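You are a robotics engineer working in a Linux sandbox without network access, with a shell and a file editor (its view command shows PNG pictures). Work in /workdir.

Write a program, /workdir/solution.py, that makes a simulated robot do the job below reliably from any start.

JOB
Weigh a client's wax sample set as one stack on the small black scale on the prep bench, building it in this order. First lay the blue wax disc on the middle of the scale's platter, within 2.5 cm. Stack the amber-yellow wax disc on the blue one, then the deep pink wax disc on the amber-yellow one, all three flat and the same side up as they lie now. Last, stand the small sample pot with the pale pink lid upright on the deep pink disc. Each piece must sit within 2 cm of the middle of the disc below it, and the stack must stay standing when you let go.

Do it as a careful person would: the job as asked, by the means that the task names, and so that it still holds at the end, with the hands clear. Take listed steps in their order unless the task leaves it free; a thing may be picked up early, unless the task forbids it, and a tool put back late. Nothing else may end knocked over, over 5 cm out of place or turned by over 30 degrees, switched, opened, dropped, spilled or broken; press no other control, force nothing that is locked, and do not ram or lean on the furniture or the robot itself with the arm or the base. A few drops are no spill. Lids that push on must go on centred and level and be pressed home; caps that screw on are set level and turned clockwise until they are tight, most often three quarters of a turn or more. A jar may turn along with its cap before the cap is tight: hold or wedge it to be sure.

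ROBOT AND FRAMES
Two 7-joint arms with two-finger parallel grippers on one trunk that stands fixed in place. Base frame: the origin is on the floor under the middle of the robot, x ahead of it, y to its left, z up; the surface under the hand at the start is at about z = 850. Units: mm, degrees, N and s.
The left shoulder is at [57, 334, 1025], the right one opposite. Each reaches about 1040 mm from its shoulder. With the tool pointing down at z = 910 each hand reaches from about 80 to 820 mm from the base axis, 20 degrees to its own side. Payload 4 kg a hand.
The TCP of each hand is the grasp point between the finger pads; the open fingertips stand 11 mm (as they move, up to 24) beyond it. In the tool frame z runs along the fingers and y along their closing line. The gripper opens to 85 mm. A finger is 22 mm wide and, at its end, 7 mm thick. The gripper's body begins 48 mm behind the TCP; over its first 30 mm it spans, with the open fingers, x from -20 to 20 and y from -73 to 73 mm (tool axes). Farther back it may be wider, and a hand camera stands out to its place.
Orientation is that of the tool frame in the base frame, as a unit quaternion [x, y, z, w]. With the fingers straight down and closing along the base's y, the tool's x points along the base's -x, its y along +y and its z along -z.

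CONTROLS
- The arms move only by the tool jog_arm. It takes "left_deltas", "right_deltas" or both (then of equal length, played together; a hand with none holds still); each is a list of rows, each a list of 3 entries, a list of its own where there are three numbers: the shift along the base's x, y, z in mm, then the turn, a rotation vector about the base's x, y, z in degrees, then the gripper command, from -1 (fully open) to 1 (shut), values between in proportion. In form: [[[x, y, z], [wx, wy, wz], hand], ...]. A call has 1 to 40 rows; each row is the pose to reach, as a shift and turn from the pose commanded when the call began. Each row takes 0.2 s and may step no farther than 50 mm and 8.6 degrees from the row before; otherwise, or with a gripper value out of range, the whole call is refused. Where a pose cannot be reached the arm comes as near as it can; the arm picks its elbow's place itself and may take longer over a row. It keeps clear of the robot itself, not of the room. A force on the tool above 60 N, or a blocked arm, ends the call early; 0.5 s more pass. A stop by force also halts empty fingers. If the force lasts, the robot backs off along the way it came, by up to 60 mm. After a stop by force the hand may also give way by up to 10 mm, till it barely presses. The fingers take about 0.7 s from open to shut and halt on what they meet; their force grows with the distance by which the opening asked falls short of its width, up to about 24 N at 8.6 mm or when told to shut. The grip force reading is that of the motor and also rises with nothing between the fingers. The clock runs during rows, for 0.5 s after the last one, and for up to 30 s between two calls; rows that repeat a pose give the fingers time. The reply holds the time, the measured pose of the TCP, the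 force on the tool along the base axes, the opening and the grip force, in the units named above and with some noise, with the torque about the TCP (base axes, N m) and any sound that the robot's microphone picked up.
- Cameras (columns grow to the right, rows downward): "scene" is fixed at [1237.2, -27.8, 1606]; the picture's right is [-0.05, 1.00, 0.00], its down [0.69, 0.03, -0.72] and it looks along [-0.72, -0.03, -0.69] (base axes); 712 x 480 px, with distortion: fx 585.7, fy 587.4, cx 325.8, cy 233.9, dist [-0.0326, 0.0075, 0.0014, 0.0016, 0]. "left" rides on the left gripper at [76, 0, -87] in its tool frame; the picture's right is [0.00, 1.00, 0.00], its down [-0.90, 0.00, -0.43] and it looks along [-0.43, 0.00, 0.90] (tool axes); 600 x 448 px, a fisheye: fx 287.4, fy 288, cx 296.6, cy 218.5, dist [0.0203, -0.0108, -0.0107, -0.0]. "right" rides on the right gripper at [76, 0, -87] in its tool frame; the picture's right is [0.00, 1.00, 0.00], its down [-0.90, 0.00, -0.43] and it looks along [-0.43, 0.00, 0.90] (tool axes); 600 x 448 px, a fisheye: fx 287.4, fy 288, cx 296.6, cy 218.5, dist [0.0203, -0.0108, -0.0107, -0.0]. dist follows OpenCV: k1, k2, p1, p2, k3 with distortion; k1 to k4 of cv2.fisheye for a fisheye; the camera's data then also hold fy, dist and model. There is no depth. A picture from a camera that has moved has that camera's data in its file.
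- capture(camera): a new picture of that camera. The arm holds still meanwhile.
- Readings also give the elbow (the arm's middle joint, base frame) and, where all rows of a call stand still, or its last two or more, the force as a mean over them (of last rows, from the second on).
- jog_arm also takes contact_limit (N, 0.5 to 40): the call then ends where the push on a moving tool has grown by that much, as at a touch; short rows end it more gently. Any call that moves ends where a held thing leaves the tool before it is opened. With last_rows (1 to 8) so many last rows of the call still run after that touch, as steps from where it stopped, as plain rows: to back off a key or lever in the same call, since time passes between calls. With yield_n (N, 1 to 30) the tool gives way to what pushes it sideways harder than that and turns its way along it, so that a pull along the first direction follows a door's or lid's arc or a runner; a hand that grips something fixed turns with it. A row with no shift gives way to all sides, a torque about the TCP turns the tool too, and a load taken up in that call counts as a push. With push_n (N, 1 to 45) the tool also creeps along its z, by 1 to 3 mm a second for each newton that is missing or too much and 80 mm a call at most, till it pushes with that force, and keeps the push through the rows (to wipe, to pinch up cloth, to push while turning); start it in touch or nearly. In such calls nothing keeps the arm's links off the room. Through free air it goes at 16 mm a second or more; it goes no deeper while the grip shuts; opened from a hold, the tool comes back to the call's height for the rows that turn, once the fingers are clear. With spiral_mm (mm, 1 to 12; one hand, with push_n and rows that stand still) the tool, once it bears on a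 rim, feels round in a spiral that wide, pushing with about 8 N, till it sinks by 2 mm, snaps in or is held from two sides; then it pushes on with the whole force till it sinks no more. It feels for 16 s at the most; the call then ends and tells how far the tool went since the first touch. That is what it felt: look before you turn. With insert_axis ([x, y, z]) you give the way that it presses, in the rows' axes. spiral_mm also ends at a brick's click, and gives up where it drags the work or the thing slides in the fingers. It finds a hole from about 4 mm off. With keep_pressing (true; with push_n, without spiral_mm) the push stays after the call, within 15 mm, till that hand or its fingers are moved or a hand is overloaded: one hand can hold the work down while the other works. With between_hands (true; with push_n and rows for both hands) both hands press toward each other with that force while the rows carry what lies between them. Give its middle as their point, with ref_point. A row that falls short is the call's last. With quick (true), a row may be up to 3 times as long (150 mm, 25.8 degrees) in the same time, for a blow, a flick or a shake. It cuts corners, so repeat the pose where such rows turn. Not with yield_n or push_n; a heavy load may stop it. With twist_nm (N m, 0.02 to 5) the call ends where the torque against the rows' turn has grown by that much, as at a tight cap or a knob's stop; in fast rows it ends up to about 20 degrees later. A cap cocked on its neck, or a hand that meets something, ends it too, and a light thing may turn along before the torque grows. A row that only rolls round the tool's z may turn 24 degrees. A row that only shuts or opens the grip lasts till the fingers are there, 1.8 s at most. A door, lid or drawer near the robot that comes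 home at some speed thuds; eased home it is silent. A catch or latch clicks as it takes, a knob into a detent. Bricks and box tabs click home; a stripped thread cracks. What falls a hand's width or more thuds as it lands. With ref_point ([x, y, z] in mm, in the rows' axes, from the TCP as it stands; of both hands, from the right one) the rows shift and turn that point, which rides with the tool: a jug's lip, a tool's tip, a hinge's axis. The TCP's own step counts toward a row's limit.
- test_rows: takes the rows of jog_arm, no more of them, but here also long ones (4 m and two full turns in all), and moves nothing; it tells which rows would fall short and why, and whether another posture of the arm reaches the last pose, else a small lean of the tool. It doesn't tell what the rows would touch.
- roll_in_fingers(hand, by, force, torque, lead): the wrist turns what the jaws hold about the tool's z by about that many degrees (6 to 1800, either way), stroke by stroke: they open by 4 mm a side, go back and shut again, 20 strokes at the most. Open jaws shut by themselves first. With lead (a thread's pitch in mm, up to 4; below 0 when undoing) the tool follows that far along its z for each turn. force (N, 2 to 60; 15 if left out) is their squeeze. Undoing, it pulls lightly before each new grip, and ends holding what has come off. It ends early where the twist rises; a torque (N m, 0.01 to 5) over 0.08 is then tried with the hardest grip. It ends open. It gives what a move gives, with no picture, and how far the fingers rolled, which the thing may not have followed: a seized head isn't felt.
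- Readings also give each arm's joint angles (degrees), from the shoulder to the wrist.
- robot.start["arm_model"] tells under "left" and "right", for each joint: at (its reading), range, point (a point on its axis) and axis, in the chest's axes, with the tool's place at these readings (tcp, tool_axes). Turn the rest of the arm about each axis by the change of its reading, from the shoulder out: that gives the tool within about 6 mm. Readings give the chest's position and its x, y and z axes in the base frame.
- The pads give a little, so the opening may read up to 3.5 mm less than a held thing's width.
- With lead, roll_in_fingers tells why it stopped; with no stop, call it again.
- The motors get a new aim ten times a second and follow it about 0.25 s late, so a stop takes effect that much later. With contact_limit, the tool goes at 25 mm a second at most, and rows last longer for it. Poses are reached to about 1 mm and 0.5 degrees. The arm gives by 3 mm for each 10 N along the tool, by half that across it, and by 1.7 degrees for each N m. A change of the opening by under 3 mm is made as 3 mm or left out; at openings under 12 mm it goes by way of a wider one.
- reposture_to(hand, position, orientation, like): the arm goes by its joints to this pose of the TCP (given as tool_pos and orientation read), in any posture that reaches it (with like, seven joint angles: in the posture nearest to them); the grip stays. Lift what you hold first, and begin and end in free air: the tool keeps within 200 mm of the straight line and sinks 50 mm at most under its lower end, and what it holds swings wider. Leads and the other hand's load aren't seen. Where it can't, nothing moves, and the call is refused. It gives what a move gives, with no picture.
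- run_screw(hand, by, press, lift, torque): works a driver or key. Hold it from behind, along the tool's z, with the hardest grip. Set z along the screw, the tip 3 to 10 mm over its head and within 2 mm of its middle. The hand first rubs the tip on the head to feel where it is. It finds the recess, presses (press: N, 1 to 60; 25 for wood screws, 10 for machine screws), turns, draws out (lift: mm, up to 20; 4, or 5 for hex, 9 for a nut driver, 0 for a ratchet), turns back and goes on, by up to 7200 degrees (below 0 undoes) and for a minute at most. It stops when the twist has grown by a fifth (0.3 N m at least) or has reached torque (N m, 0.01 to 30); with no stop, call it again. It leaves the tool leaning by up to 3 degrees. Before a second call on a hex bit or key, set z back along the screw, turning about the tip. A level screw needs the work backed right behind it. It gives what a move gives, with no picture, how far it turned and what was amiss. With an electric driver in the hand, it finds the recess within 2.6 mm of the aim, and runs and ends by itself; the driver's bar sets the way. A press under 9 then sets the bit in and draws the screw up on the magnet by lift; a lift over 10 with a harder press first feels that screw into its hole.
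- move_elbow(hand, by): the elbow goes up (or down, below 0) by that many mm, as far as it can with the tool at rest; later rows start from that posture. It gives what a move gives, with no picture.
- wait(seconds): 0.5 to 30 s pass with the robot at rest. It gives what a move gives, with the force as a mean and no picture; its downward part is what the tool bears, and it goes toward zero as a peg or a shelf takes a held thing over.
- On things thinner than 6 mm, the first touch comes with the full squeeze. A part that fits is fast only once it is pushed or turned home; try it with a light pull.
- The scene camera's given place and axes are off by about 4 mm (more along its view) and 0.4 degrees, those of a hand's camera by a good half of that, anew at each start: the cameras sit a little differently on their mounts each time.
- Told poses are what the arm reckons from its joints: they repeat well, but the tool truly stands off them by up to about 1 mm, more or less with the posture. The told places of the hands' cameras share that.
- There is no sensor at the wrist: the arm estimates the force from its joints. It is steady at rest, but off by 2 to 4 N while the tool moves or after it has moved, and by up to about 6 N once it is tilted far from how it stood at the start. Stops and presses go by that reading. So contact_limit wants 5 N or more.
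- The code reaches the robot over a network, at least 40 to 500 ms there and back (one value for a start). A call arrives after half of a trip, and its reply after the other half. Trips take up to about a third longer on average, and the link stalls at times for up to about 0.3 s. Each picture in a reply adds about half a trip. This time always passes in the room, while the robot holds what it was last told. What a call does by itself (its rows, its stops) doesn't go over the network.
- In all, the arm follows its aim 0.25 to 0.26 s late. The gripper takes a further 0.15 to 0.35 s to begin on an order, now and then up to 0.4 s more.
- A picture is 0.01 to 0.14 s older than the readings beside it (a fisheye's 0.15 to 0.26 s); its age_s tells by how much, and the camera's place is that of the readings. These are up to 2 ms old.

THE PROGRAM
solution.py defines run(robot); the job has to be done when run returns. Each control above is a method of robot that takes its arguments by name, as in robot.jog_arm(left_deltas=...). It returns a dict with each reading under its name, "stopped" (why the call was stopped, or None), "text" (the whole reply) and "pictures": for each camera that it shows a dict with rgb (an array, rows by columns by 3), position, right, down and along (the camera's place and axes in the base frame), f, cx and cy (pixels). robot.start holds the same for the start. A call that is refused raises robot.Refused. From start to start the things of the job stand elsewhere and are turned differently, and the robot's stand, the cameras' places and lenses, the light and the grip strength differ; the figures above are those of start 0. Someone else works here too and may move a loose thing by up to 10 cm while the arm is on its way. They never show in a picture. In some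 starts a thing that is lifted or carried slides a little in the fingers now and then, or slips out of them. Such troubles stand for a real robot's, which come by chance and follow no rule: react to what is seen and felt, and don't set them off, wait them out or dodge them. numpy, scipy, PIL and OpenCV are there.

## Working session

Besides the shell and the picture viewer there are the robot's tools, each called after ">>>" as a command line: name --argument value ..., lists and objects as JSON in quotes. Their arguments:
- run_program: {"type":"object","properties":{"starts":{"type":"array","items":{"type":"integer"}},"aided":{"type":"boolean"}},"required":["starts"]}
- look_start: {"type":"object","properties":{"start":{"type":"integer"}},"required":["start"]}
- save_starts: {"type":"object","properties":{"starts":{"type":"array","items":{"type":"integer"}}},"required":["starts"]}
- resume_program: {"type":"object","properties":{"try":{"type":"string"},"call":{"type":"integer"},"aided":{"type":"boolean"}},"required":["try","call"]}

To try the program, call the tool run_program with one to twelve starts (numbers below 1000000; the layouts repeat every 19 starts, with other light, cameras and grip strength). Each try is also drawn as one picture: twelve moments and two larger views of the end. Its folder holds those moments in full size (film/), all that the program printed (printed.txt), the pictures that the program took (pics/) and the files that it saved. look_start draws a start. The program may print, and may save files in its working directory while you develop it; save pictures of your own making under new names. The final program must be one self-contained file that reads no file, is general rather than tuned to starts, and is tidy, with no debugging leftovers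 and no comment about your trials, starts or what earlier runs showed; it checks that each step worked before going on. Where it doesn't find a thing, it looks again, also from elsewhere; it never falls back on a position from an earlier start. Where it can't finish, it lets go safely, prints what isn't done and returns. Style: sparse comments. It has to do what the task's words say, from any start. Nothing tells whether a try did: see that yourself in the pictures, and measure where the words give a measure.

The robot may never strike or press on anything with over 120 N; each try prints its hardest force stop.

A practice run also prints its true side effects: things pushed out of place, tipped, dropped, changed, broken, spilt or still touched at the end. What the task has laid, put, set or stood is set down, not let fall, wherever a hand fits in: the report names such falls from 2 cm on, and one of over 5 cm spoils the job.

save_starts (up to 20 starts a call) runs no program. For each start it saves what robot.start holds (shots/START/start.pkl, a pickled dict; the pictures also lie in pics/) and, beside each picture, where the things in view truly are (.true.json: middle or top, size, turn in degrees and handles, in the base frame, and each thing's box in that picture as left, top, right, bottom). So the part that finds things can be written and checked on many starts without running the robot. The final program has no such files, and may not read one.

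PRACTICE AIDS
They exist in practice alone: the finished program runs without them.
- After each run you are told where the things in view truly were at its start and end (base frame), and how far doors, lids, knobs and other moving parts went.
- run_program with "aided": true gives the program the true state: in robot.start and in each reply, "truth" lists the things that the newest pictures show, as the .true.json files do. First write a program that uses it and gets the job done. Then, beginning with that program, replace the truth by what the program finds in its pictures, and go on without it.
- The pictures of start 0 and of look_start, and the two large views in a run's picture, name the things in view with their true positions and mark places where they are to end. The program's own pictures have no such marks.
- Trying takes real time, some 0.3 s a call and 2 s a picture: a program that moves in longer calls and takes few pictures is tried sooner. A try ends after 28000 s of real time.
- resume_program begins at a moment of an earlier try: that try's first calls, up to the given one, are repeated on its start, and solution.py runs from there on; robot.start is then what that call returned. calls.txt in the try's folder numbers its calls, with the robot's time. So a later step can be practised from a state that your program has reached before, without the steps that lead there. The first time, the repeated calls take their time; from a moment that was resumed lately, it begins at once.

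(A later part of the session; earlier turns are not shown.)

>>> run_program --starts '[105,200,201,202,203,204,205,206,207,208,209,210]' --aided true

```text
start 105: the program ran to its end; ended at 216 s after 113 calls; force stops 0; side effects: none; picture: runs/025_start105/film.png
truly, at the start (base frame, mm): azulene wax tablet middle [613.0, 37.0, 858.0], turned -12.0 degrees; bench scale pan top [810.0, -270.0, 883.0], turned -90.0 degrees; honey wax tablet middle [633.0, 212.0, 858.0], turned -15.0 degrees; rose wax tablet middle [602.0, 354.0, 858.0], turned 167.0 degrees; sample pot of cream middle [453.0, 88.0, 859.0], turned 16.0 degrees; open tub of contact gel middle [760.0, 240.0, 875.0], turned -90.0 degrees; bench cloth middle [537.0, -198.0, 853.0], its own corners [[647.0, -291.0, 853.0], [632.0, -94.0, 854.0], [434.0, -108.0, 853.0], [449.0, -305.0, 853.0]], 100% lying open; prep bench second-row stack top drawer middle [617.0, 322.0, 698.0], slid to -0.0 (shut 0.0, open 343.0); gel spatula middle [740.0, 30.0, 855.0], turned 94.0 degrees; practice belly pad middle [810.0, 460.0, 880.0], turned -90.0 degrees; clay brush middle [815.0, 20.0, 856.0], turned 87.0 degrees
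truly, at the end (base frame, mm): azulene wax tablet middle [810.0, -271.0, 890.0], turned -36.0 degrees; bench scale pan top [810.0, -270.0, 882.0], turned -90.0 degrees; honey wax tablet middle [810.0, -271.0, 906.0], turned -47.0 degrees; rose wax tablet middle [812.0, -270.0, 922.0], turned 120.0 degrees; sample pot of cream middle [812.0, -270.0, 940.0], turned -36.0 degrees; bench cloth middle [537.0, -198.0, 853.0], its own corners [[647.0, -291.0, 853.0], [632.0, -94.0, 854.0], [434.0, -108.0, 853.0], [449.0, -305.0, 853.0]], 100% lying open
truly, parts that move: prep bench second-row stack top drawer slides from 0 (shut) to 343 (open) mm: -0 at the start, -0 to -0 on the way, -0 at the end; bench scale tare button slides from 0 (shut) to 3 (open) mm: -0 at the start, -0 to -0 on the way, -0 at the end; bench scale platter slides from 0 (shut) to 6 (open) mm: 0.4 at the start, 0.4 to 2.1 on the way, 0.7 at the end; prep bench end stack top drawer slides from 0 (shut) to 343 (open) mm: 0 at the start, 0 to 0 on the way, 0 at the end; cordless firming wand power switch turns from -7 (shut) to 7 (open) degrees: -7 at the start, -7 to -7 on the way, -7 at the end; label printer print button slides from 0 (shut) to 3 (open) mm: -0 at the start, -0 to -0 on the way, -0 at the end; prep bench second-row stack second drawer slides from 0 (shut) to 343 (open) mm: 0 at the start, 0 to 0 on the way, 0 at the end; mask mixer start button slides from 0 (shut) to 3 (open) mm: -0 at the start, -0 to -0 on the way, -0 at the end
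The blue disc is in place, 1 mm off the middle.
The amber disc is in place, 1 mm off the middle.
The deep pink disc is in place, 1 mm off the middle.
Trying the sample pot again: it slipped out of the fingers.
The sample pot lies on its side; standing it up.
The sample pot is in place, 0 mm off the middle.
The stack is complete.

start 200: the program ran to its end; ended at 202 s after 118 calls; force stops 0; side effects: none; picture: runs/025_start200/film.png
truly, at the start (base frame, mm): azulene wax tablet middle [613.0, 37.0, 858.0], turned -12.0 degrees; bench scale pan top [810.0, -270.0, 883.0], turned -90.0 degrees; honey wax tablet middle [633.0, 212.0, 858.0], turned -15.0 degrees; rose wax tablet middle [602.0, 354.0, 858.0], turned 167.0 degrees; sample pot of cream middle [453.0, 88.0, 859.0], turned 16.0 degrees; bench cloth middle [537.0, -198.0, 853.0], its own corners [[647.0, -291.0, 853.0], [632.0, -94.0, 854.0], [434.0, -108.0, 853.0], [449.0, -305.0, 853.0]], 100% lying open; gel spatula middle [740.0, 30.0, 855.0], turned 94.0 degrees; bench scale tare button middle [724.0, -316.0, 875.0], slid to -0.0 (shut 0.0, open 3.0); prep bench end stack top drawer middle [617.0, -139.0, 698.0], slid to 0.0 (shut 0.0, open 343.0); clay brush middle [815.0, 20.0, 856.0], turned 87.0 degrees; bench scale middle [793.0, -270.0, 861.0], turned -90.0 degrees
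truly, at the end (base frame, mm): azulene wax tablet middle [809.0, -270.0, 890.0], turned -37.0 degrees; bench scale pan top [810.0, -270.0, 882.0], turned -90.0 degrees; honey wax tablet middle [811.0, -269.0, 906.0], turned -49.0 degrees; rose wax tablet middle [811.0, -268.0, 922.0], turned 127.0 degrees; sample pot of cream middle [810.0, -267.0, 940.0], turned -19.0 degrees; bench cloth middle [537.0, -198.0, 853.0], its own corners [[647.0, -291.0, 853.0], [632.0, -94.0, 854.0], [434.0, -108.0, 853.0], [449.0, -305.0, 853.0]], 100% lying open
truly, parts that move: bench scale tare button slides from 0 (shut) to 3 (open) mm: -0 at the start, -0 to -0 on the way, -0 at the end; prep bench end stack top drawer slides from 0 (shut) to 343 (open) mm: 0 at the start, 0 to 0 on the way, 0 at the end; bench scale platter slides from 0 (shut) to 6 (open) mm: 0.4 at the start, 0.4 to 2.1 on the way, 0.7 at the end; cordless firming wand power switch turns from -7 (shut) to 7 (open) degrees: -7 at the start, -7 to -7 on the way, -7 at the end; prep bench second-row stack top drawer slides from 0 (shut) to 343 (open) mm: -0 at the start, -0 to -0 on the way, -0 at the end; label printer print button slides from 0 (shut) to 3 (open) mm: -0 at the start, -0 to -0 on the way, -0 at the end; prep bench second-row stack second drawer slides from 0 (shut) to 343 (open) mm: 0 at the start, 0 to 0 on the way, 0 at the end; mask mixer start button slides from 0 (shut) to 3 (open) mm: -0 at the start, -0 to -0 on the way, -0 at the end
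The blue disc is in place, 2 mm off the middle.
The amber disc is in place, 1 mm off the middle.
Trying the deep pink disc again: it slipped out of the fingers.
Trying the deep pink disc again: it slipped out of the fingers.
The deep pink disc is in place, 1 mm off the middle.
The sample pot is in place, 1 mm off the middle.
The stack is complete.

start 201: the program ran to its end; ended at 164 s after 90 calls; force stops 0; side effects: none; picture: runs/025_start201/film.png
truly, at the start (base frame, mm): azulene wax tablet middle [547.0, 235.0, 858.0], turned 27.0 degrees; bench scale pan top [810.0, -220.0, 883.0], turned -90.0 degrees; honey wax tablet middle [674.0, -23.0, 858.0], turned 92.0 degrees; rose wax tablet middle [514.0, 139.0, 858.0], turned -124.0 degrees; sample pot of cream middle [641.0, 208.0, 859.0], turned 152.0 degrees; bench cloth middle [537.0, -148.0, 853.0], its own corners [[647.0, -241.0, 853.0], [632.0, -44.0, 854.0], [434.0, -58.0, 853.0], [449.0, -255.0, 853.0]], 100% lying open; open tub of contact gel middle [760.0, 290.0, 875.0], turned -90.0 degrees; bench scale tare button middle [724.0, -266.0, 875.0], slid to -0.0 (shut 0.0, open 3.0); gel spatula middle [740.0, 80.0, 855.0], turned 94.0 degrees; prep bench end stack top drawer middle [617.0, -89.0, 698.0], slid to 0.0 (shut 0.0, open 343.0); bench scale middle [793.0, -220.0, 861.0], turned -90.0 degrees; prep bench second-row stack top drawer middle [617.0, 372.0, 698.0], slid to -0.0 (shut 0.0, open 343.0); bench scale platter middle [812.0, -220.0, 881.0], slid to 0.4 (shut 0.0, open 6.0); clay brush middle [815.0, 70.0, 856.0], turned 87.0 degrees
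truly, at the end (base frame, mm): azulene wax tablet middle [808.0, -220.0, 890.0], turned -9.0 degrees; bench scale pan top [810.0, -220.0, 882.0], turned -90.0 degrees; honey wax tablet middle [808.0, -219.0, 906.0], turned 79.0 degrees; rose wax tablet middle [809.0, -218.0, 922.0], turned -157.0 degrees; sample pot of cream middle [808.0, -219.0, 940.0], turned 123.0 degrees; bench cloth middle [537.0, -148.0, 853.0], its own corners [[647.0, -241.0, 853.0], [632.0, -44.0, 854.0], [434.0, -58.0, 853.0], [449.0, -255.0, 853.0]], 100% lying open
truly, parts that move: bench scale tare button slides from 0 (shut) to 3 (open) mm: -0 at the start, -0 to -0 on the way, -0 at the end; prep bench end stack top drawer slides from 0 (shut) to 343 (open) mm: 0 at the start, 0 to 0 on the way, 0 at the end; prep bench second-row stack top drawer slides from 0 (shut) to 343 (open) mm: -0 at the start, -0 to -0 on the way, -0 at the end; bench scale platter slides from 0 (shut) to 6 (open) mm: 0.4 at the start, 0.4 to 2.2 on the way, 0.7 at the end; cordless firming wand power switch turns from -7 (shut) to 7 (open) degrees: -7 at the start, -7 to -7 on the way, -7 at the end; label printer print button slides from 0 (shut) to 3 (open) mm: -0 at the start, -0 to -0 on the way, -0 at the end; prep bench second-row stack second drawer slides from 0 (shut) to 343 (open) mm: 0 at the start, 0 to 0 on the way, 0 at the end; prep bench end stack second drawer slides from 0 (shut) to 343 (open) mm: 0 at the start, 0 to 0 on the way, 0 at the end
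The blue disc is in place, 0 mm off the middle.
The amber disc is in place, 1 mm off the middle.
The deep pink disc is in place, 1 mm off the middle.
The sample pot is in place, 1 mm off the middle.
The stack is complete.

start 202: the program ran to its end; ended at 200 s after 111 calls; force stops 0; side effects: none; picture: runs/025_start202/film.png
truly, at the start (base frame, mm): azulene wax tablet middle [718.0, 315.0, 858.0], turned 171.0 degrees; bench scale pan top [860.0, -170.0, 883.0], turned -90.0 degrees; honey wax tablet middle [598.0, 242.0, 858.0], turned -97.0 degrees; rose wax tablet middle [518.0, 251.0, 858.0], turned 163.0 degrees; sample pot of cream middle [785.0, 253.0, 859.0], turned -73.0 degrees; bench cloth middle [587.0, -98.0, 853.0], its own corners [[697.0, -191.0, 853.0], [682.0, 6.0, 854.0], [484.0, -8.0, 853.0], [499.0, -205.0, 853.0]], 100% lying open
truly, at the end (base frame, mm): azulene wax tablet middle [859.0, -169.0, 890.0], turned 144.0 degrees; bench scale pan top [860.0, -170.0, 882.0], turned -90.0 degrees; honey wax tablet middle [860.0, -168.0, 906.0], turned -128.0 degrees; rose wax tablet middle [858.0, -168.0, 922.0], turned 156.0 degrees; sample pot of cream middle [858.0, -168.0, 940.0], turned -97.0 degrees
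truly, parts that move: bench scale tare button slides from 0 (shut) to 3 (open) mm: -0 at the start, -0 to -0 on the way, -0 at the end; bench scale platter slides from 0 (shut) to 6 (open) mm: 0.4 at the start, 0.4 to 2.2 on the way, 0.7 at the end; label printer print button slides from 0 (shut) to 3 (open) mm: -0 at the start, -0 to -0 on the way, -0 at the end; cordless firming wand power switch turns from -7 (shut) to 7 (open) degrees: -7 at the start, -7 to -7 on the way, -7 at the end; prep bench second-row stack top drawer slides from 0 (shut) to 343 (open) mm: -0 at the start, -0 to -0 on the way, -0 at the end; prep bench end stack top drawer slides from 0 (shut) to 343 (open) mm: 0 at the start, 0 to 0 on the way, 0 at the end; prep bench second-row stack second drawer slides from 0 (shut) to 343 (open) mm: 0 at the start, 0 to 0 on the way, 0 at the end
The blue disc is in place, 1 mm off the middle.
The amber disc is in place, 1 mm off the middle.
Trying the deep pink disc again: it slipped out of the fingers.
Trying the deep pink disc again: the hand could not go on with it.
The deep pink disc is in place, 1 mm off the middle.
The sample pot is in place, 0 mm off the middle.
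The stack is complete.

start 203: the program ran to its end; ended at 190 s after 103 calls; force stops 0; side effects: none; picture: runs/025_start203/film.png
truly, at the start (base frame, mm): azulene wax tablet middle [589.0, 55.0, 858.0], turned -19.0 degrees; bench scale pan top [810.0, -220.0, 883.0], turned -90.0 degrees; honey wax tablet middle [552.0, 340.0, 858.0], turned 84.0 degrees; rose wax tablet middle [663.0, 45.0, 858.0], turned 45.0 degrees; sample pot of cream middle [509.0, 154.0, 859.0], turned -178.0 degrees; bench cloth middle [537.0, -148.0, 853.0], its own corners [[647.0, -241.0, 853.0], [632.0, -44.0, 854.0], [434.0, -58.0, 853.0], [449.0, -255.0, 853.0]], 100% lying open; bench scale tare button middle [724.0, -266.0, 875.0], slid to -0.0 (shut 0.0, open 3.0); bench scale middle [793.0, -220.0, 861.0], turned -90.0 degrees; open tub of contact gel middle [760.0, 290.0, 875.0], turned -90.0 degrees; gel spatula middle [740.0, 80.0, 855.0], turned 94.0 degrees; bench scale platter middle [812.0, -220.0, 881.0], slid to 0.4 (shut 0.0, open 6.0)
truly, at the end (base frame, mm): azulene wax tablet middle [808.0, -220.0, 890.0], turned -42.0 degrees; bench scale pan top [810.0, -220.0, 882.0], turned -90.0 degrees; honey wax tablet middle [811.0, -219.0, 906.0], turned 43.0 degrees; rose wax tablet middle [813.0, -218.0, 922.0], turned 34.0 degrees; sample pot of cream middle [814.0, -218.0, 940.0], turned 148.0 degrees; bench cloth middle [537.0, -148.0, 853.0], its own corners [[647.0, -241.0, 853.0], [632.0, -44.0, 854.0], [434.0, -58.0, 853.0], [449.0, -255.0, 853.0]], 100% lying open
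truly, parts that move: bench scale tare button slides from 0 (shut) to 3 (open) mm: -0 at the start, -0 to -0 on the way, -0 at the end; bench scale platter slides from 0 (shut) to 6 (open) mm: 0.4 at the start, 0.4 to 2.5 on the way, 0.7 at the end; prep bench end stack top drawer slides from 0 (shut) to 343 (open) mm: 0 at the start, 0 to 0 on the way, 0 at the end; cordless firming wand power switch turns from -7 (shut) to 7 (open) degrees: -7 at the start, -7 to -7 on the way, -7 at the end; label printer print button slides from 0 (shut) to 3 (open) mm: -0 at the start, -0 to -0 on the way, -0 at the end; prep bench second-row stack top drawer slides from 0 (shut) to 343 (open) mm: -0 at the start, -0 to -0 on the way, -0 at the end; prep bench second-row stack second drawer slides from 0 (shut) to 343 (open) mm: 0 at the start, 0 to 0 on the way, 0 at the end; prep bench end stack second drawer slides from 0 (shut) to 343 (open) mm: 0 at the start, 0 to 0 on the way, 0 at the end
The blue disc is in place, 1 mm off the middle.
The amber disc is in place, 3 mm off the middle.
Trying the deep pink disc again: it slipped out of the fingers.
The deep pink disc is in place, 1 mm off the middle.
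The sample pot is in place, 2 mm off the middle.
The stack is complete.

start 204: the program ran to its end; ended at 225 s after 124 calls; force stops 0; side effects: none; picture: runs/025_start204/film.png
truly, at the start (base frame, mm): azulene wax tablet middle [474.0, 112.0, 858.0], turned 96.0 degrees; bench scale pan top [810.0, -170.0, 883.0], turned -90.0 degrees; honey wax tablet middle [571.0, 331.0, 858.0], turned -5.0 degrees; rose wax tablet middle [503.0, 332.0, 858.0], turned 162.0 degrees; sample pot of cream middle [744.0, -60.0, 859.0], turned -63.0 degrees; bench cloth middle [537.0, -98.0, 853.0], its own corners [[647.0, -191.0, 853.0], [632.0, 6.0, 854.0], [434.0, -8.0, 853.0], [449.0, -205.0, 853.0]], 100% lying open; bench scale tare button middle [724.0, -216.0, 875.0], slid to -0.0 (shut 0.0, open 3.0); bench scale middle [793.0, -170.0, 861.0], turned -90.0 degrees; bench scale platter middle [812.0, -170.0, 881.0], slid to 0.4 (shut 0.0, open 6.0); prep bench end stack top drawer middle [617.0, -39.0, 698.0], slid to 0.0 (shut 0.0, open 343.0); gel spatula middle [740.0, 130.0, 855.0], turned 94.0 degrees; open tub of contact gel middle [760.0, 340.0, 875.0], turned -90.0 degrees
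truly, at the end (base frame, mm): azulene wax tablet middle [806.0, -171.0, 890.0], turned 66.0 degrees; bench scale pan top [810.0, -170.0, 882.0], turned -90.0 degrees; honey wax tablet middle [810.0, -170.0, 906.0], turned -92.0 degrees; rose wax tablet middle [811.0, -169.0, 922.0], turned 123.0 degrees; sample pot of cream middle [813.0, -168.0, 940.0], turned -53.0 degrees
truly, parts that move: bench scale tare button slides from 0 (shut) to 3 (open) mm: -0 at the start, -0 to -0 on the way, -0 at the end; bench scale platter slides from 0 (shut) to 6 (open) mm: 0.4 at the start, 0.4 to 2 on the way, 0.7 at the end; prep bench end stack top drawer slides from 0 (shut) to 343 (open) mm: 0 at the start, 0 to 0 on the way, 0 at the end; cordless firming wand power switch turns from -7 (shut) to 7 (open) degrees: -7 at the start, -7 to -7 on the way, -7 at the end; label printer print button slides from 0 (shut) to 3 (open) mm: -0 at the start, -0 to -0 on the way, -0 at the end; prep bench second-row stack top drawer slides from 0 (shut) to 343 (open) mm: -0 at the start, -0 to -0 on the way, -0 at the end; prep bench end stack second drawer slides from 0 (shut) to 343 (open) mm: 0 at the start, 0 to 0 on the way, 0 at the end; prep bench second-row stack second drawer slides from 0 (shut) to 343 (open) mm: 0 at the start, 0 to 0 on the way, 0 at the end
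The blue disc is in place, 2 mm off the middle.
Trying the amber disc again: it slipped out of the fingers.
Trying the amber disc again: it has moved.
The amber disc has slid in the fingers; taking a new grip.
Trying the amber disc again: it slipped out of the fingers.
The amber disc is in place, 2 mm off the middle.
The deep pink disc is in place, 2 mm off the middle.
The sample pot is in place, 1 mm off the middle.
The stack is complete.

start 205: the program ran to its end; ended at 233 s after 151 calls; force stops 0; side effects: rose wax tablet tipped; picture: runs/025_start205/film.png
truly, at the start (base frame, mm): azulene wax tablet middle [713.0, 254.0, 858.0], turned 90.0 degrees; bench scale pan top [810.0, -170.0, 883.0], turned -90.0 degrees; honey wax tablet middle [453.0, 47.0, 858.0], turned -89.0 degrees; rose wax tablet middle [534.0, 236.0, 858.0], turned -78.0 degrees; sample pot of cream middle [679.0, -10.0, 859.0], turned 68.0 degrees; bench cloth middle [537.0, -98.0, 853.0], its own corners [[647.0, -191.0, 853.0], [632.0, 6.0, 854.0], [434.0, -8.0, 853.0], [449.0, -205.0, 853.0]], 100% lying open; bench scale tare button middle [724.0, -216.0, 875.0], slid to -0.0 (shut 0.0, open 3.0); open tub of contact gel middle [760.0, 340.0, 875.0], turned -90.0 degrees; gel spatula middle [740.0, 130.0, 855.0], turned 94.0 degrees; prep bench second-row stack top drawer middle [617.0, 422.0, 698.0], slid to -0.0 (shut 0.0, open 343.0); bench scale middle [793.0, -170.0, 861.0], turned -90.0 degrees; bench scale platter middle [812.0, -170.0, 881.0], slid to 0.4 (shut 0.0, open 6.0); prep bench end stack top drawer middle [617.0, -39.0, 698.0], slid to 0.0 (shut 0.0, open 343.0); clay brush middle [815.0, 120.0, 856.0], turned 87.0 degrees
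truly, at the end (base frame, mm): azulene wax tablet middle [810.0, -172.0, 890.0], turned 76.0 degrees; bench scale pan top [810.0, -170.0, 882.0], turned -90.0 degrees; honey wax tablet middle [811.0, -170.0, 906.0], turned -114.0 degrees; rose wax tablet middle [776.0, -55.0, 858.0], turned 117.0 degrees; sample pot of cream middle [679.0, -10.0, 859.0], turned 68.0 degrees
truly, parts that move: bench scale tare button slides from 0 (shut) to 3 (open) mm: -0 at the start, -0 to -0 on the way, -0 at the end; prep bench second-row stack top drawer slides from 0 (shut) to 343 (open) mm: -0 at the start, -0 to -0 on the way, -0 at the end; bench scale platter slides from 0 (shut) to 6 (open) mm: 0.4 at the start, 0.4 to 1.3 on the way, 0.6 at the end; prep bench end stack top drawer slides from 0 (shut) to 343 (open) mm: 0 at the start, 0 to 0 on the way, 0 at the end; cordless firming wand power switch turns from -7 (shut) to 7 (open) degrees: -7 at the start, -7 to -7 on the way, -7 at the end; label printer print button slides from 0 (shut) to 3 (open) mm: -0 at the start, -0 to -0 on the way, -0 at the end; prep bench end stack second drawer slides from 0 (shut) to 343 (open) mm: 0 at the start, 0 to 0 on the way, 0 at the end; prep bench second-row stack second drawer slides from 0 (shut) to 343 (open) mm: 0 at the start, 0 to 0 on the way, 0 at the end
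The blue disc is in place, 1 mm off the middle.
Trying the amber disc again: it slipped out of the fingers.
The amber disc is in place, 1 mm off the middle.
Trying the deep pink disc again: it slipped out of the fingers.
Trying the deep pink disc again: it slipped out of the fingers.
Trying the deep pink disc again: it slipped out of the fingers.
Trying the deep pink disc again: it slipped out of the fingers.
Trying the deep pink disc again: it slipped out of the fingers.
Trying the deep pink disc again: it slipped out of the fingers.
Stopping: the deep pink disc has landed upside down.
Not stacked: deep pink disc, sample pot.

start 206: the program ran to its end; ended at 156 s after 90 calls; force stops 0; side effects: none; picture: runs/025_start206/film.png
truly, at the start (base frame, mm): azulene wax tablet middle [521.0, 143.0, 858.0], turned 134.0 degrees; bench scale pan top [810.0, -170.0, 883.0], turned -90.0 degrees; honey wax tablet middle [658.0, 227.0, 858.0], turned 122.0 degrees; rose wax tablet middle [608.0, 410.0, 858.0], turned -124.0 degrees; sample pot of cream middle [853.0, -36.0, 859.0], turned 171.0 degrees; bench cloth middle [537.0, -98.0, 853.0], its own corners [[647.0, -191.0, 853.0], [632.0, 6.0, 854.0], [434.0, -8.0, 853.0], [449.0, -205.0, 853.0]], 100% lying open; bench scale tare button middle [724.0, -216.0, 875.0], slid to -0.0 (shut 0.0, open 3.0); gel spatula middle [740.0, 130.0, 855.0], turned 94.0 degrees; bench scale middle [793.0, -170.0, 861.0], turned -90.0 degrees; bench scale platter middle [812.0, -170.0, 881.0], slid to 0.4 (shut 0.0, open 6.0); prep bench end stack top drawer middle [617.0, -39.0, 698.0], slid to 0.0 (shut 0.0, open 343.0)
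truly, at the end (base frame, mm): azulene wax tablet middle [809.0, -169.0, 890.0], turned 105.0 degrees; bench scale pan top [810.0, -170.0, 882.0], turned -90.0 degrees; honey wax tablet middle [809.0, -169.0, 906.0], turned 95.0 degrees; rose wax tablet middle [808.0, -170.0, 922.0], turned -160.0 degrees; sample pot of cream middle [806.0, -170.0, 940.0], turned 167.0 degrees
truly, parts that move: bench scale tare button slides from 0 (shut) to 3 (open) mm: -0 at the start, -0 to -0 on the way, -0 at the end; bench scale platter slides from 0 (shut) to 6 (open) mm: 0.4 at the start, 0.4 to 1.9 on the way, 0.7 at the end; prep bench end stack top drawer slides from 0 (shut) to 343 (open) mm: 0 at the start, 0 to 0 on the way, 0 at the end; cordless firming wand power switch turns from -7 (shut) to 7 (open) degrees: -7 at the start, -7 to -7 on the way, -7 at the end; prep bench second-row stack top drawer slides from 0 (shut) to 343 (open) mm: -0 at the start, -0 to -0 on the way, -0 at the end; prep bench end stack second drawer slides from 0 (shut) to 343 (open) mm: 0 at the start, 0 to 0 on the way, 0 at the end; label printer print button slides from 0 (shut) to 3 (open) mm: -0 at the start, -0 to -0 on the way, -0 at the end; prep bench second-row stack second drawer slides from 0 (shut) to 343 (open) mm: 0 at the start, 0 to 0 on the way, 0 at the end
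The blue disc is in place, 1 mm off the middle.
The amber disc is in place, 0 mm off the middle.
The deep pink disc is in place, 1 mm off the middle.
The sample pot is in place, 1 mm off the middle.
The stack is complete.

start 207: the program ran to its end; ended at 243 s after 141 calls; force stops 0; side effects: none; picture: runs/025_start207/film.png
truly, at the start (base frame, mm): azulene wax tablet middle [565.0, 127.0, 858.0], turned 174.0 degrees; bench scale pan top [810.0, -220.0, 883.0], turned -90.0 degrees; honey wax tablet middle [659.0, 106.0, 858.0], turned -115.0 degrees; rose wax tablet middle [490.0, 325.0, 858.0], turned -135.0 degrees; sample pot of cream middle [832.0, -50.0, 859.0], turned 100.0 degrees; bench cloth middle [537.0, -148.0, 853.0], its own corners [[647.0, -241.0, 853.0], [632.0, -44.0, 854.0], [434.0, -58.0, 853.0], [449.0, -255.0, 853.0]], 100% lying open; bench scale tare button middle [724.0, -266.0, 875.0], slid to -0.0 (shut 0.0, open 3.0)
truly, at the end (base frame, mm): azulene wax tablet middle [807.0, -221.0, 890.0], turned 142.0 degrees; bench scale pan top [810.0, -220.0, 882.0], turned -90.0 degrees; honey wax tablet middle [808.0, -220.0, 906.0], turned -138.0 degrees; rose wax tablet middle [811.0, -219.0, 922.0], turned -180.0 degrees; sample pot of cream middle [813.0, -218.0, 940.0], turned 102.0 degrees; bench cloth middle [537.0, -148.0, 853.0], its own corners [[647.0, -241.0, 853.0], [632.0, -44.0, 854.0], [434.0, -58.0, 853.0], [449.0, -255.0, 853.0]], 100% lying open
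truly, parts that move: bench scale tare button slides from 0 (shut) to 3 (open) mm: -0 at the start, -0 to -0 on the way, -0 at the end; bench scale platter slides from 0 (shut) to 6 (open) mm: 0.4 at the start, 0.4 to 2.1 on the way, 0.7 at the end; cordless firming wand power switch turns from -7 (shut) to 7 (open) degrees: -7 at the start, -7 to -7 on the way, -7 at the end; label printer print button slides from 0 (shut) to 3 (open) mm: -0 at the start, -0 to -0 on the way, -0 at the end; prep bench end stack top drawer slides from 0 (shut) to 343 (open) mm: 0 at the start, 0 to 0 on the way, 0 at the end; prep bench second-row stack top drawer slides from 0 (shut) to 343 (open) mm: -0 at the start, -0 to -0 on the way, -0 at the end; prep bench end stack second drawer slides from 0 (shut) to 343 (open) mm: 0 at the start, 0 to 0 on the way, 0 at the end; prep bench second-row stack second drawer slides from 0 (shut) to 343 (open) mm: 0 at the start, 0 to 0 on the way, 0 at the end
Trying the blue disc again: it slipped out of the fingers.
The blue disc is in place, 2 mm off the middle.
The amber disc is in place, 2 mm off the middle.
Trying the deep pink disc again: it slipped out of the fingers.
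Trying the deep pink disc again: it slipped out of the fingers.
The deep pink disc is in place, 2 mm off the middle.
The sample pot is in place, 2 mm off the middle.
The stack is complete.

start 208: the program ran to its end; ended at 188 s after 88 calls; force stops 0; side effects: none; picture: runs/025_start208/film.png
truly, at the start (base frame, mm): azulene wax tablet middle [518.0, 204.0, 858.0], turned 170.0 degrees; bench scale pan top [860.0, -220.0, 883.0], turned -90.0 degrees; honey wax tablet middle [703.0, 10.0, 858.0], turned -70.0 degrees; rose wax tablet middle [513.0, 458.0, 858.0], turned -31.0 degrees; sample pot of cream middle [688.0, 233.0, 859.0], turned 53.0 degrees; bench cloth middle [587.0, -148.0, 853.0], its own corners [[697.0, -241.0, 853.0], [682.0, -44.0, 854.0], [484.0, -58.0, 853.0], [499.0, -255.0, 853.0]], 100% lying open; bench scale tare button middle [774.0, -266.0, 875.0], slid to -0.0 (shut 0.0, open 3.0); prep bench end stack top drawer middle [667.0, -89.0, 698.0], slid to 0.0 (shut 0.0, open 343.0); gel spatula middle [790.0, 80.0, 855.0], turned 94.0 degrees
truly, at the end (base frame, mm): azulene wax tablet middle [860.0, -219.0, 890.0], turned 133.0 degrees; bench scale pan top [860.0, -220.0, 882.0], turned -90.0 degrees; honey wax tablet middle [860.0, -219.0, 906.0], turned -87.0 degrees; rose wax tablet middle [859.0, -219.0, 922.0], turned -79.0 degrees; sample pot of cream middle [859.0, -219.0, 940.0], turned 22.0 degrees; bench cloth middle [587.0, -148.0, 853.0], its own corners [[697.0, -241.0, 853.0], [682.0, -44.0, 854.0], [484.0, -58.0, 853.0], [499.0, -255.0, 853.0]], 100% lying open
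truly, parts that move: bench scale tare button slides from 0 (shut) to 3 (open) mm: -0 at the start, -0 to -0 on the way, -0 at the end; prep bench end stack top drawer slides from 0 (shut) to 343 (open) mm: 0 at the start, 0 to 0 on the way, 0 at the end; bench scale platter slides from 0 (shut) to 6 (open) mm: 0.4 at the start, 0.4 to 2.1 on the way, 0.7 at the end; cordless firming wand power switch turns from -7 (shut) to 7 (open) degrees: -7 at the start, -7 to -7 on the way, -7 at the end; prep bench second-row stack top drawer slides from 0 (shut) to 343 (open) mm: -0 at the start, -0 to -0 on the way, -0 at the end; prep bench second-row stack second drawer slides from 0 (shut) to 343 (open) mm: 0 at the start, 0 to 0 on the way, 0 at the end; label printer print button slides from 0 (shut) to 3 (open) mm: -0 at the start, -0 to -0 on the way, -0 at the end; prep bench third-row stack top drawer slides from 0 (shut) to 343 (open) mm: 0 at the start, 0 to 0 on the way, 0 at the end
The blue disc is in place, 0 mm off the middle.
The amber disc is in place, 1 mm off the middle.
The deep pink disc is in place, 2 mm off the middle.
The sample pot is in place, 1 mm off the middle.
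The stack is complete.

start 209: the program ran to its end; ended at 175 s after 89 calls; force stops 0; side effects: none; picture: runs/025_start209/film.png
truly, at the start (base frame, mm): azulene wax tablet middle [522.0, 136.0, 858.0], turned -109.0 degrees; bench scale pan top [810.0, -270.0, 883.0], turned -90.0 degrees; honey wax tablet middle [529.0, 38.0, 858.0], turned -104.0 degrees; rose wax tablet middle [439.0, 129.0, 858.0], turned -6.0 degrees; sample pot of cream middle [622.0, 188.0, 859.0], turned -109.0 degrees; bench cloth middle [537.0, -198.0, 853.0], its own corners [[647.0, -291.0, 853.0], [632.0, -94.0, 854.0], [434.0, -108.0, 853.0], [449.0, -305.0, 853.0]], 100% lying open; gel spatula middle [740.0, 30.0, 855.0], turned 94.0 degrees; bench scale tare button middle [724.0, -316.0, 875.0], slid to -0.0 (shut 0.0, open 3.0); prep bench end stack top drawer middle [617.0, -139.0, 698.0], slid to 0.0 (shut 0.0, open 343.0); open tub of contact gel middle [760.0, 240.0, 875.0], turned -90.0 degrees; bench scale middle [793.0, -270.0, 861.0], turned -90.0 degrees
truly, at the end (base frame, mm): azulene wax tablet middle [808.0, -269.0, 890.0], turned -144.0 degrees; bench scale pan top [810.0, -270.0, 882.0], turned -90.0 degrees; honey wax tablet middle [810.0, -269.0, 906.0], turned -134.0 degrees; rose wax tablet middle [811.0, -269.0, 922.0], turned -48.0 degrees; sample pot of cream middle [812.0, -269.0, 940.0], turned -144.0 degrees; bench cloth middle [537.0, -198.0, 853.0], its own corners [[647.0, -291.0, 853.0], [632.0, -94.0, 854.0], [434.0, -108.0, 853.0], [449.0, -305.0, 853.0]], 100% lying open
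truly, parts that move: bench scale tare button slides from 0 (shut) to 3 (open) mm: -0 at the start, -0 to -0 on the way, -0 at the end; prep bench end stack top drawer slides from 0 (shut) to 343 (open) mm: 0 at the start, 0 to 0 on the way, 0 at the end; bench scale platter slides from 0 (shut) to 6 (open) mm: 0.4 at the start, 0.4 to 2.1 on the way, 0.7 at the end; cordless firming wand power switch turns from -7 (shut) to 7 (open) degrees: -7 at the start, -7 to -7 on the way, -7 at the end; prep bench second-row stack top drawer slides from 0 (shut) to 343 (open) mm: -0 at the start, -0 to -0 on the way, -0 at the end; prep bench second-row stack second drawer slides from 0 (shut) to 343 (open) mm: 0 at the start, 0 to 0 on the way, 0 at the end; label printer print button slides from 0 (shut) to 3 (open) mm: -0 at the start, -0 to -0 on the way, -0 at the end; prep bench end stack second drawer slides from 0 (shut) to 343 (open) mm: 0 at the start, 0 to 0 on the way, 0 at the end
The blue disc is in place, 1 mm off the middle.
The amber disc is in place, 1 mm off the middle.
The deep pink disc is in place, 1 mm off the middle.
The sample pot is in place, 1 mm off the middle.
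The stack is complete.

start 210: the program ran to its end; ended at 200 s after 125 calls; force stops 0; side effects: none; picture: runs/025_start210/film.png
truly, at the start (base frame, mm): azulene wax tablet middle [728.0, -58.0, 858.0], turned -137.0 degrees; bench scale pan top [810.0, -220.0, 883.0], turned -90.0 degrees; honey wax tablet middle [556.0, 159.0, 858.0], turned 166.0 degrees; rose wax tablet middle [437.0, 228.0, 858.0], turned -169.0 degrees; sample pot of cream middle [571.0, 32.0, 859.0], turned -177.0 degrees; bench cloth middle [537.0, -148.0, 853.0], its own corners [[647.0, -241.0, 853.0], [632.0, -44.0, 854.0], [434.0, -58.0, 853.0], [449.0, -255.0, 853.0]], 100% lying open; open tub of contact gel middle [760.0, 290.0, 875.0], turned -90.0 degrees; bench scale tare button middle [724.0, -266.0, 875.0], slid to -0.0 (shut 0.0, open 3.0); prep bench second-row stack top drawer middle [617.0, 372.0, 698.0], slid to -0.0 (shut 0.0, open 343.0); gel spatula middle [740.0, 80.0, 855.0], turned 94.0 degrees; prep bench end stack top drawer middle [617.0, -89.0, 698.0], slid to 0.0 (shut 0.0, open 343.0); bench scale middle [793.0, -220.0, 861.0], turned -90.0 degrees; bench scale platter middle [812.0, -220.0, 881.0], slid to 0.4 (shut 0.0, open 6.0)
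truly, at the end (base frame, mm): azulene wax tablet middle [809.0, -220.0, 890.0], turned -146.0 degrees; bench scale pan top [810.0, -220.0, 882.0], turned -90.0 degrees; honey wax tablet middle [811.0, -220.0, 906.0], turned 134.0 degrees; rose wax tablet middle [813.0, -218.0, 922.0], turned 149.0 degrees; sample pot of cream middle [813.0, -219.0, 940.0], turned 160.0 degrees; bench cloth middle [537.0, -148.0, 853.0], its own corners [[647.0, -241.0, 853.0], [632.0, -44.0, 854.0], [434.0, -58.0, 853.0], [449.0, -255.0, 853.0]], 100% lying open
truly, parts that move: bench scale tare button slides from 0 (shut) to 3 (open) mm: -0 at the start, -0 to -0 on the way, -0 at the end; prep bench second-row stack top drawer slides from 0 (shut) to 343 (open) mm: -0 at the start, -0 to -0 on the way, -0 at the end; prep bench end stack top drawer slides from 0 (shut) to 343 (open) mm: 0 at the start, 0 to 0 on the way, 0 at the end; bench scale platter slides from 0 (shut) to 6 (open) mm: 0.4 at the start, 0.4 to 2 on the way, 0.7 at the end; cordless firming wand power switch turns from -7 (shut) to 7 (open) degrees: -7 at the start, -7 to -7 on the way, -7 at the end; label printer print button slides from 0 (shut) to 3 (open) mm: -0 at the start, -0 to -0 on the way, -0 at the end; prep bench second-row stack second drawer slides from 0 (shut) to 343 (open) mm: 0 at the start, 0 to 0 on the way, 0 at the end; prep bench end stack second drawer slides from 0 (shut) to 343 (open) mm: 0 at the start, 0 to 0 on the way, 0 at the end
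The blue disc is in place, 0 mm off the middle.
Trying the amber disc again: it slipped out of the fingers.
The amber disc is in place, 3 mm off the middle.
Trying the deep pink disc again: it slipped out of the fingers.
Trying the deep pink disc again: it slipped out of the fingers.
The deep pink disc is in place, 1 mm off the middle.
The sample pot is in place, 1 mm off the middle.
The stack is complete.
```

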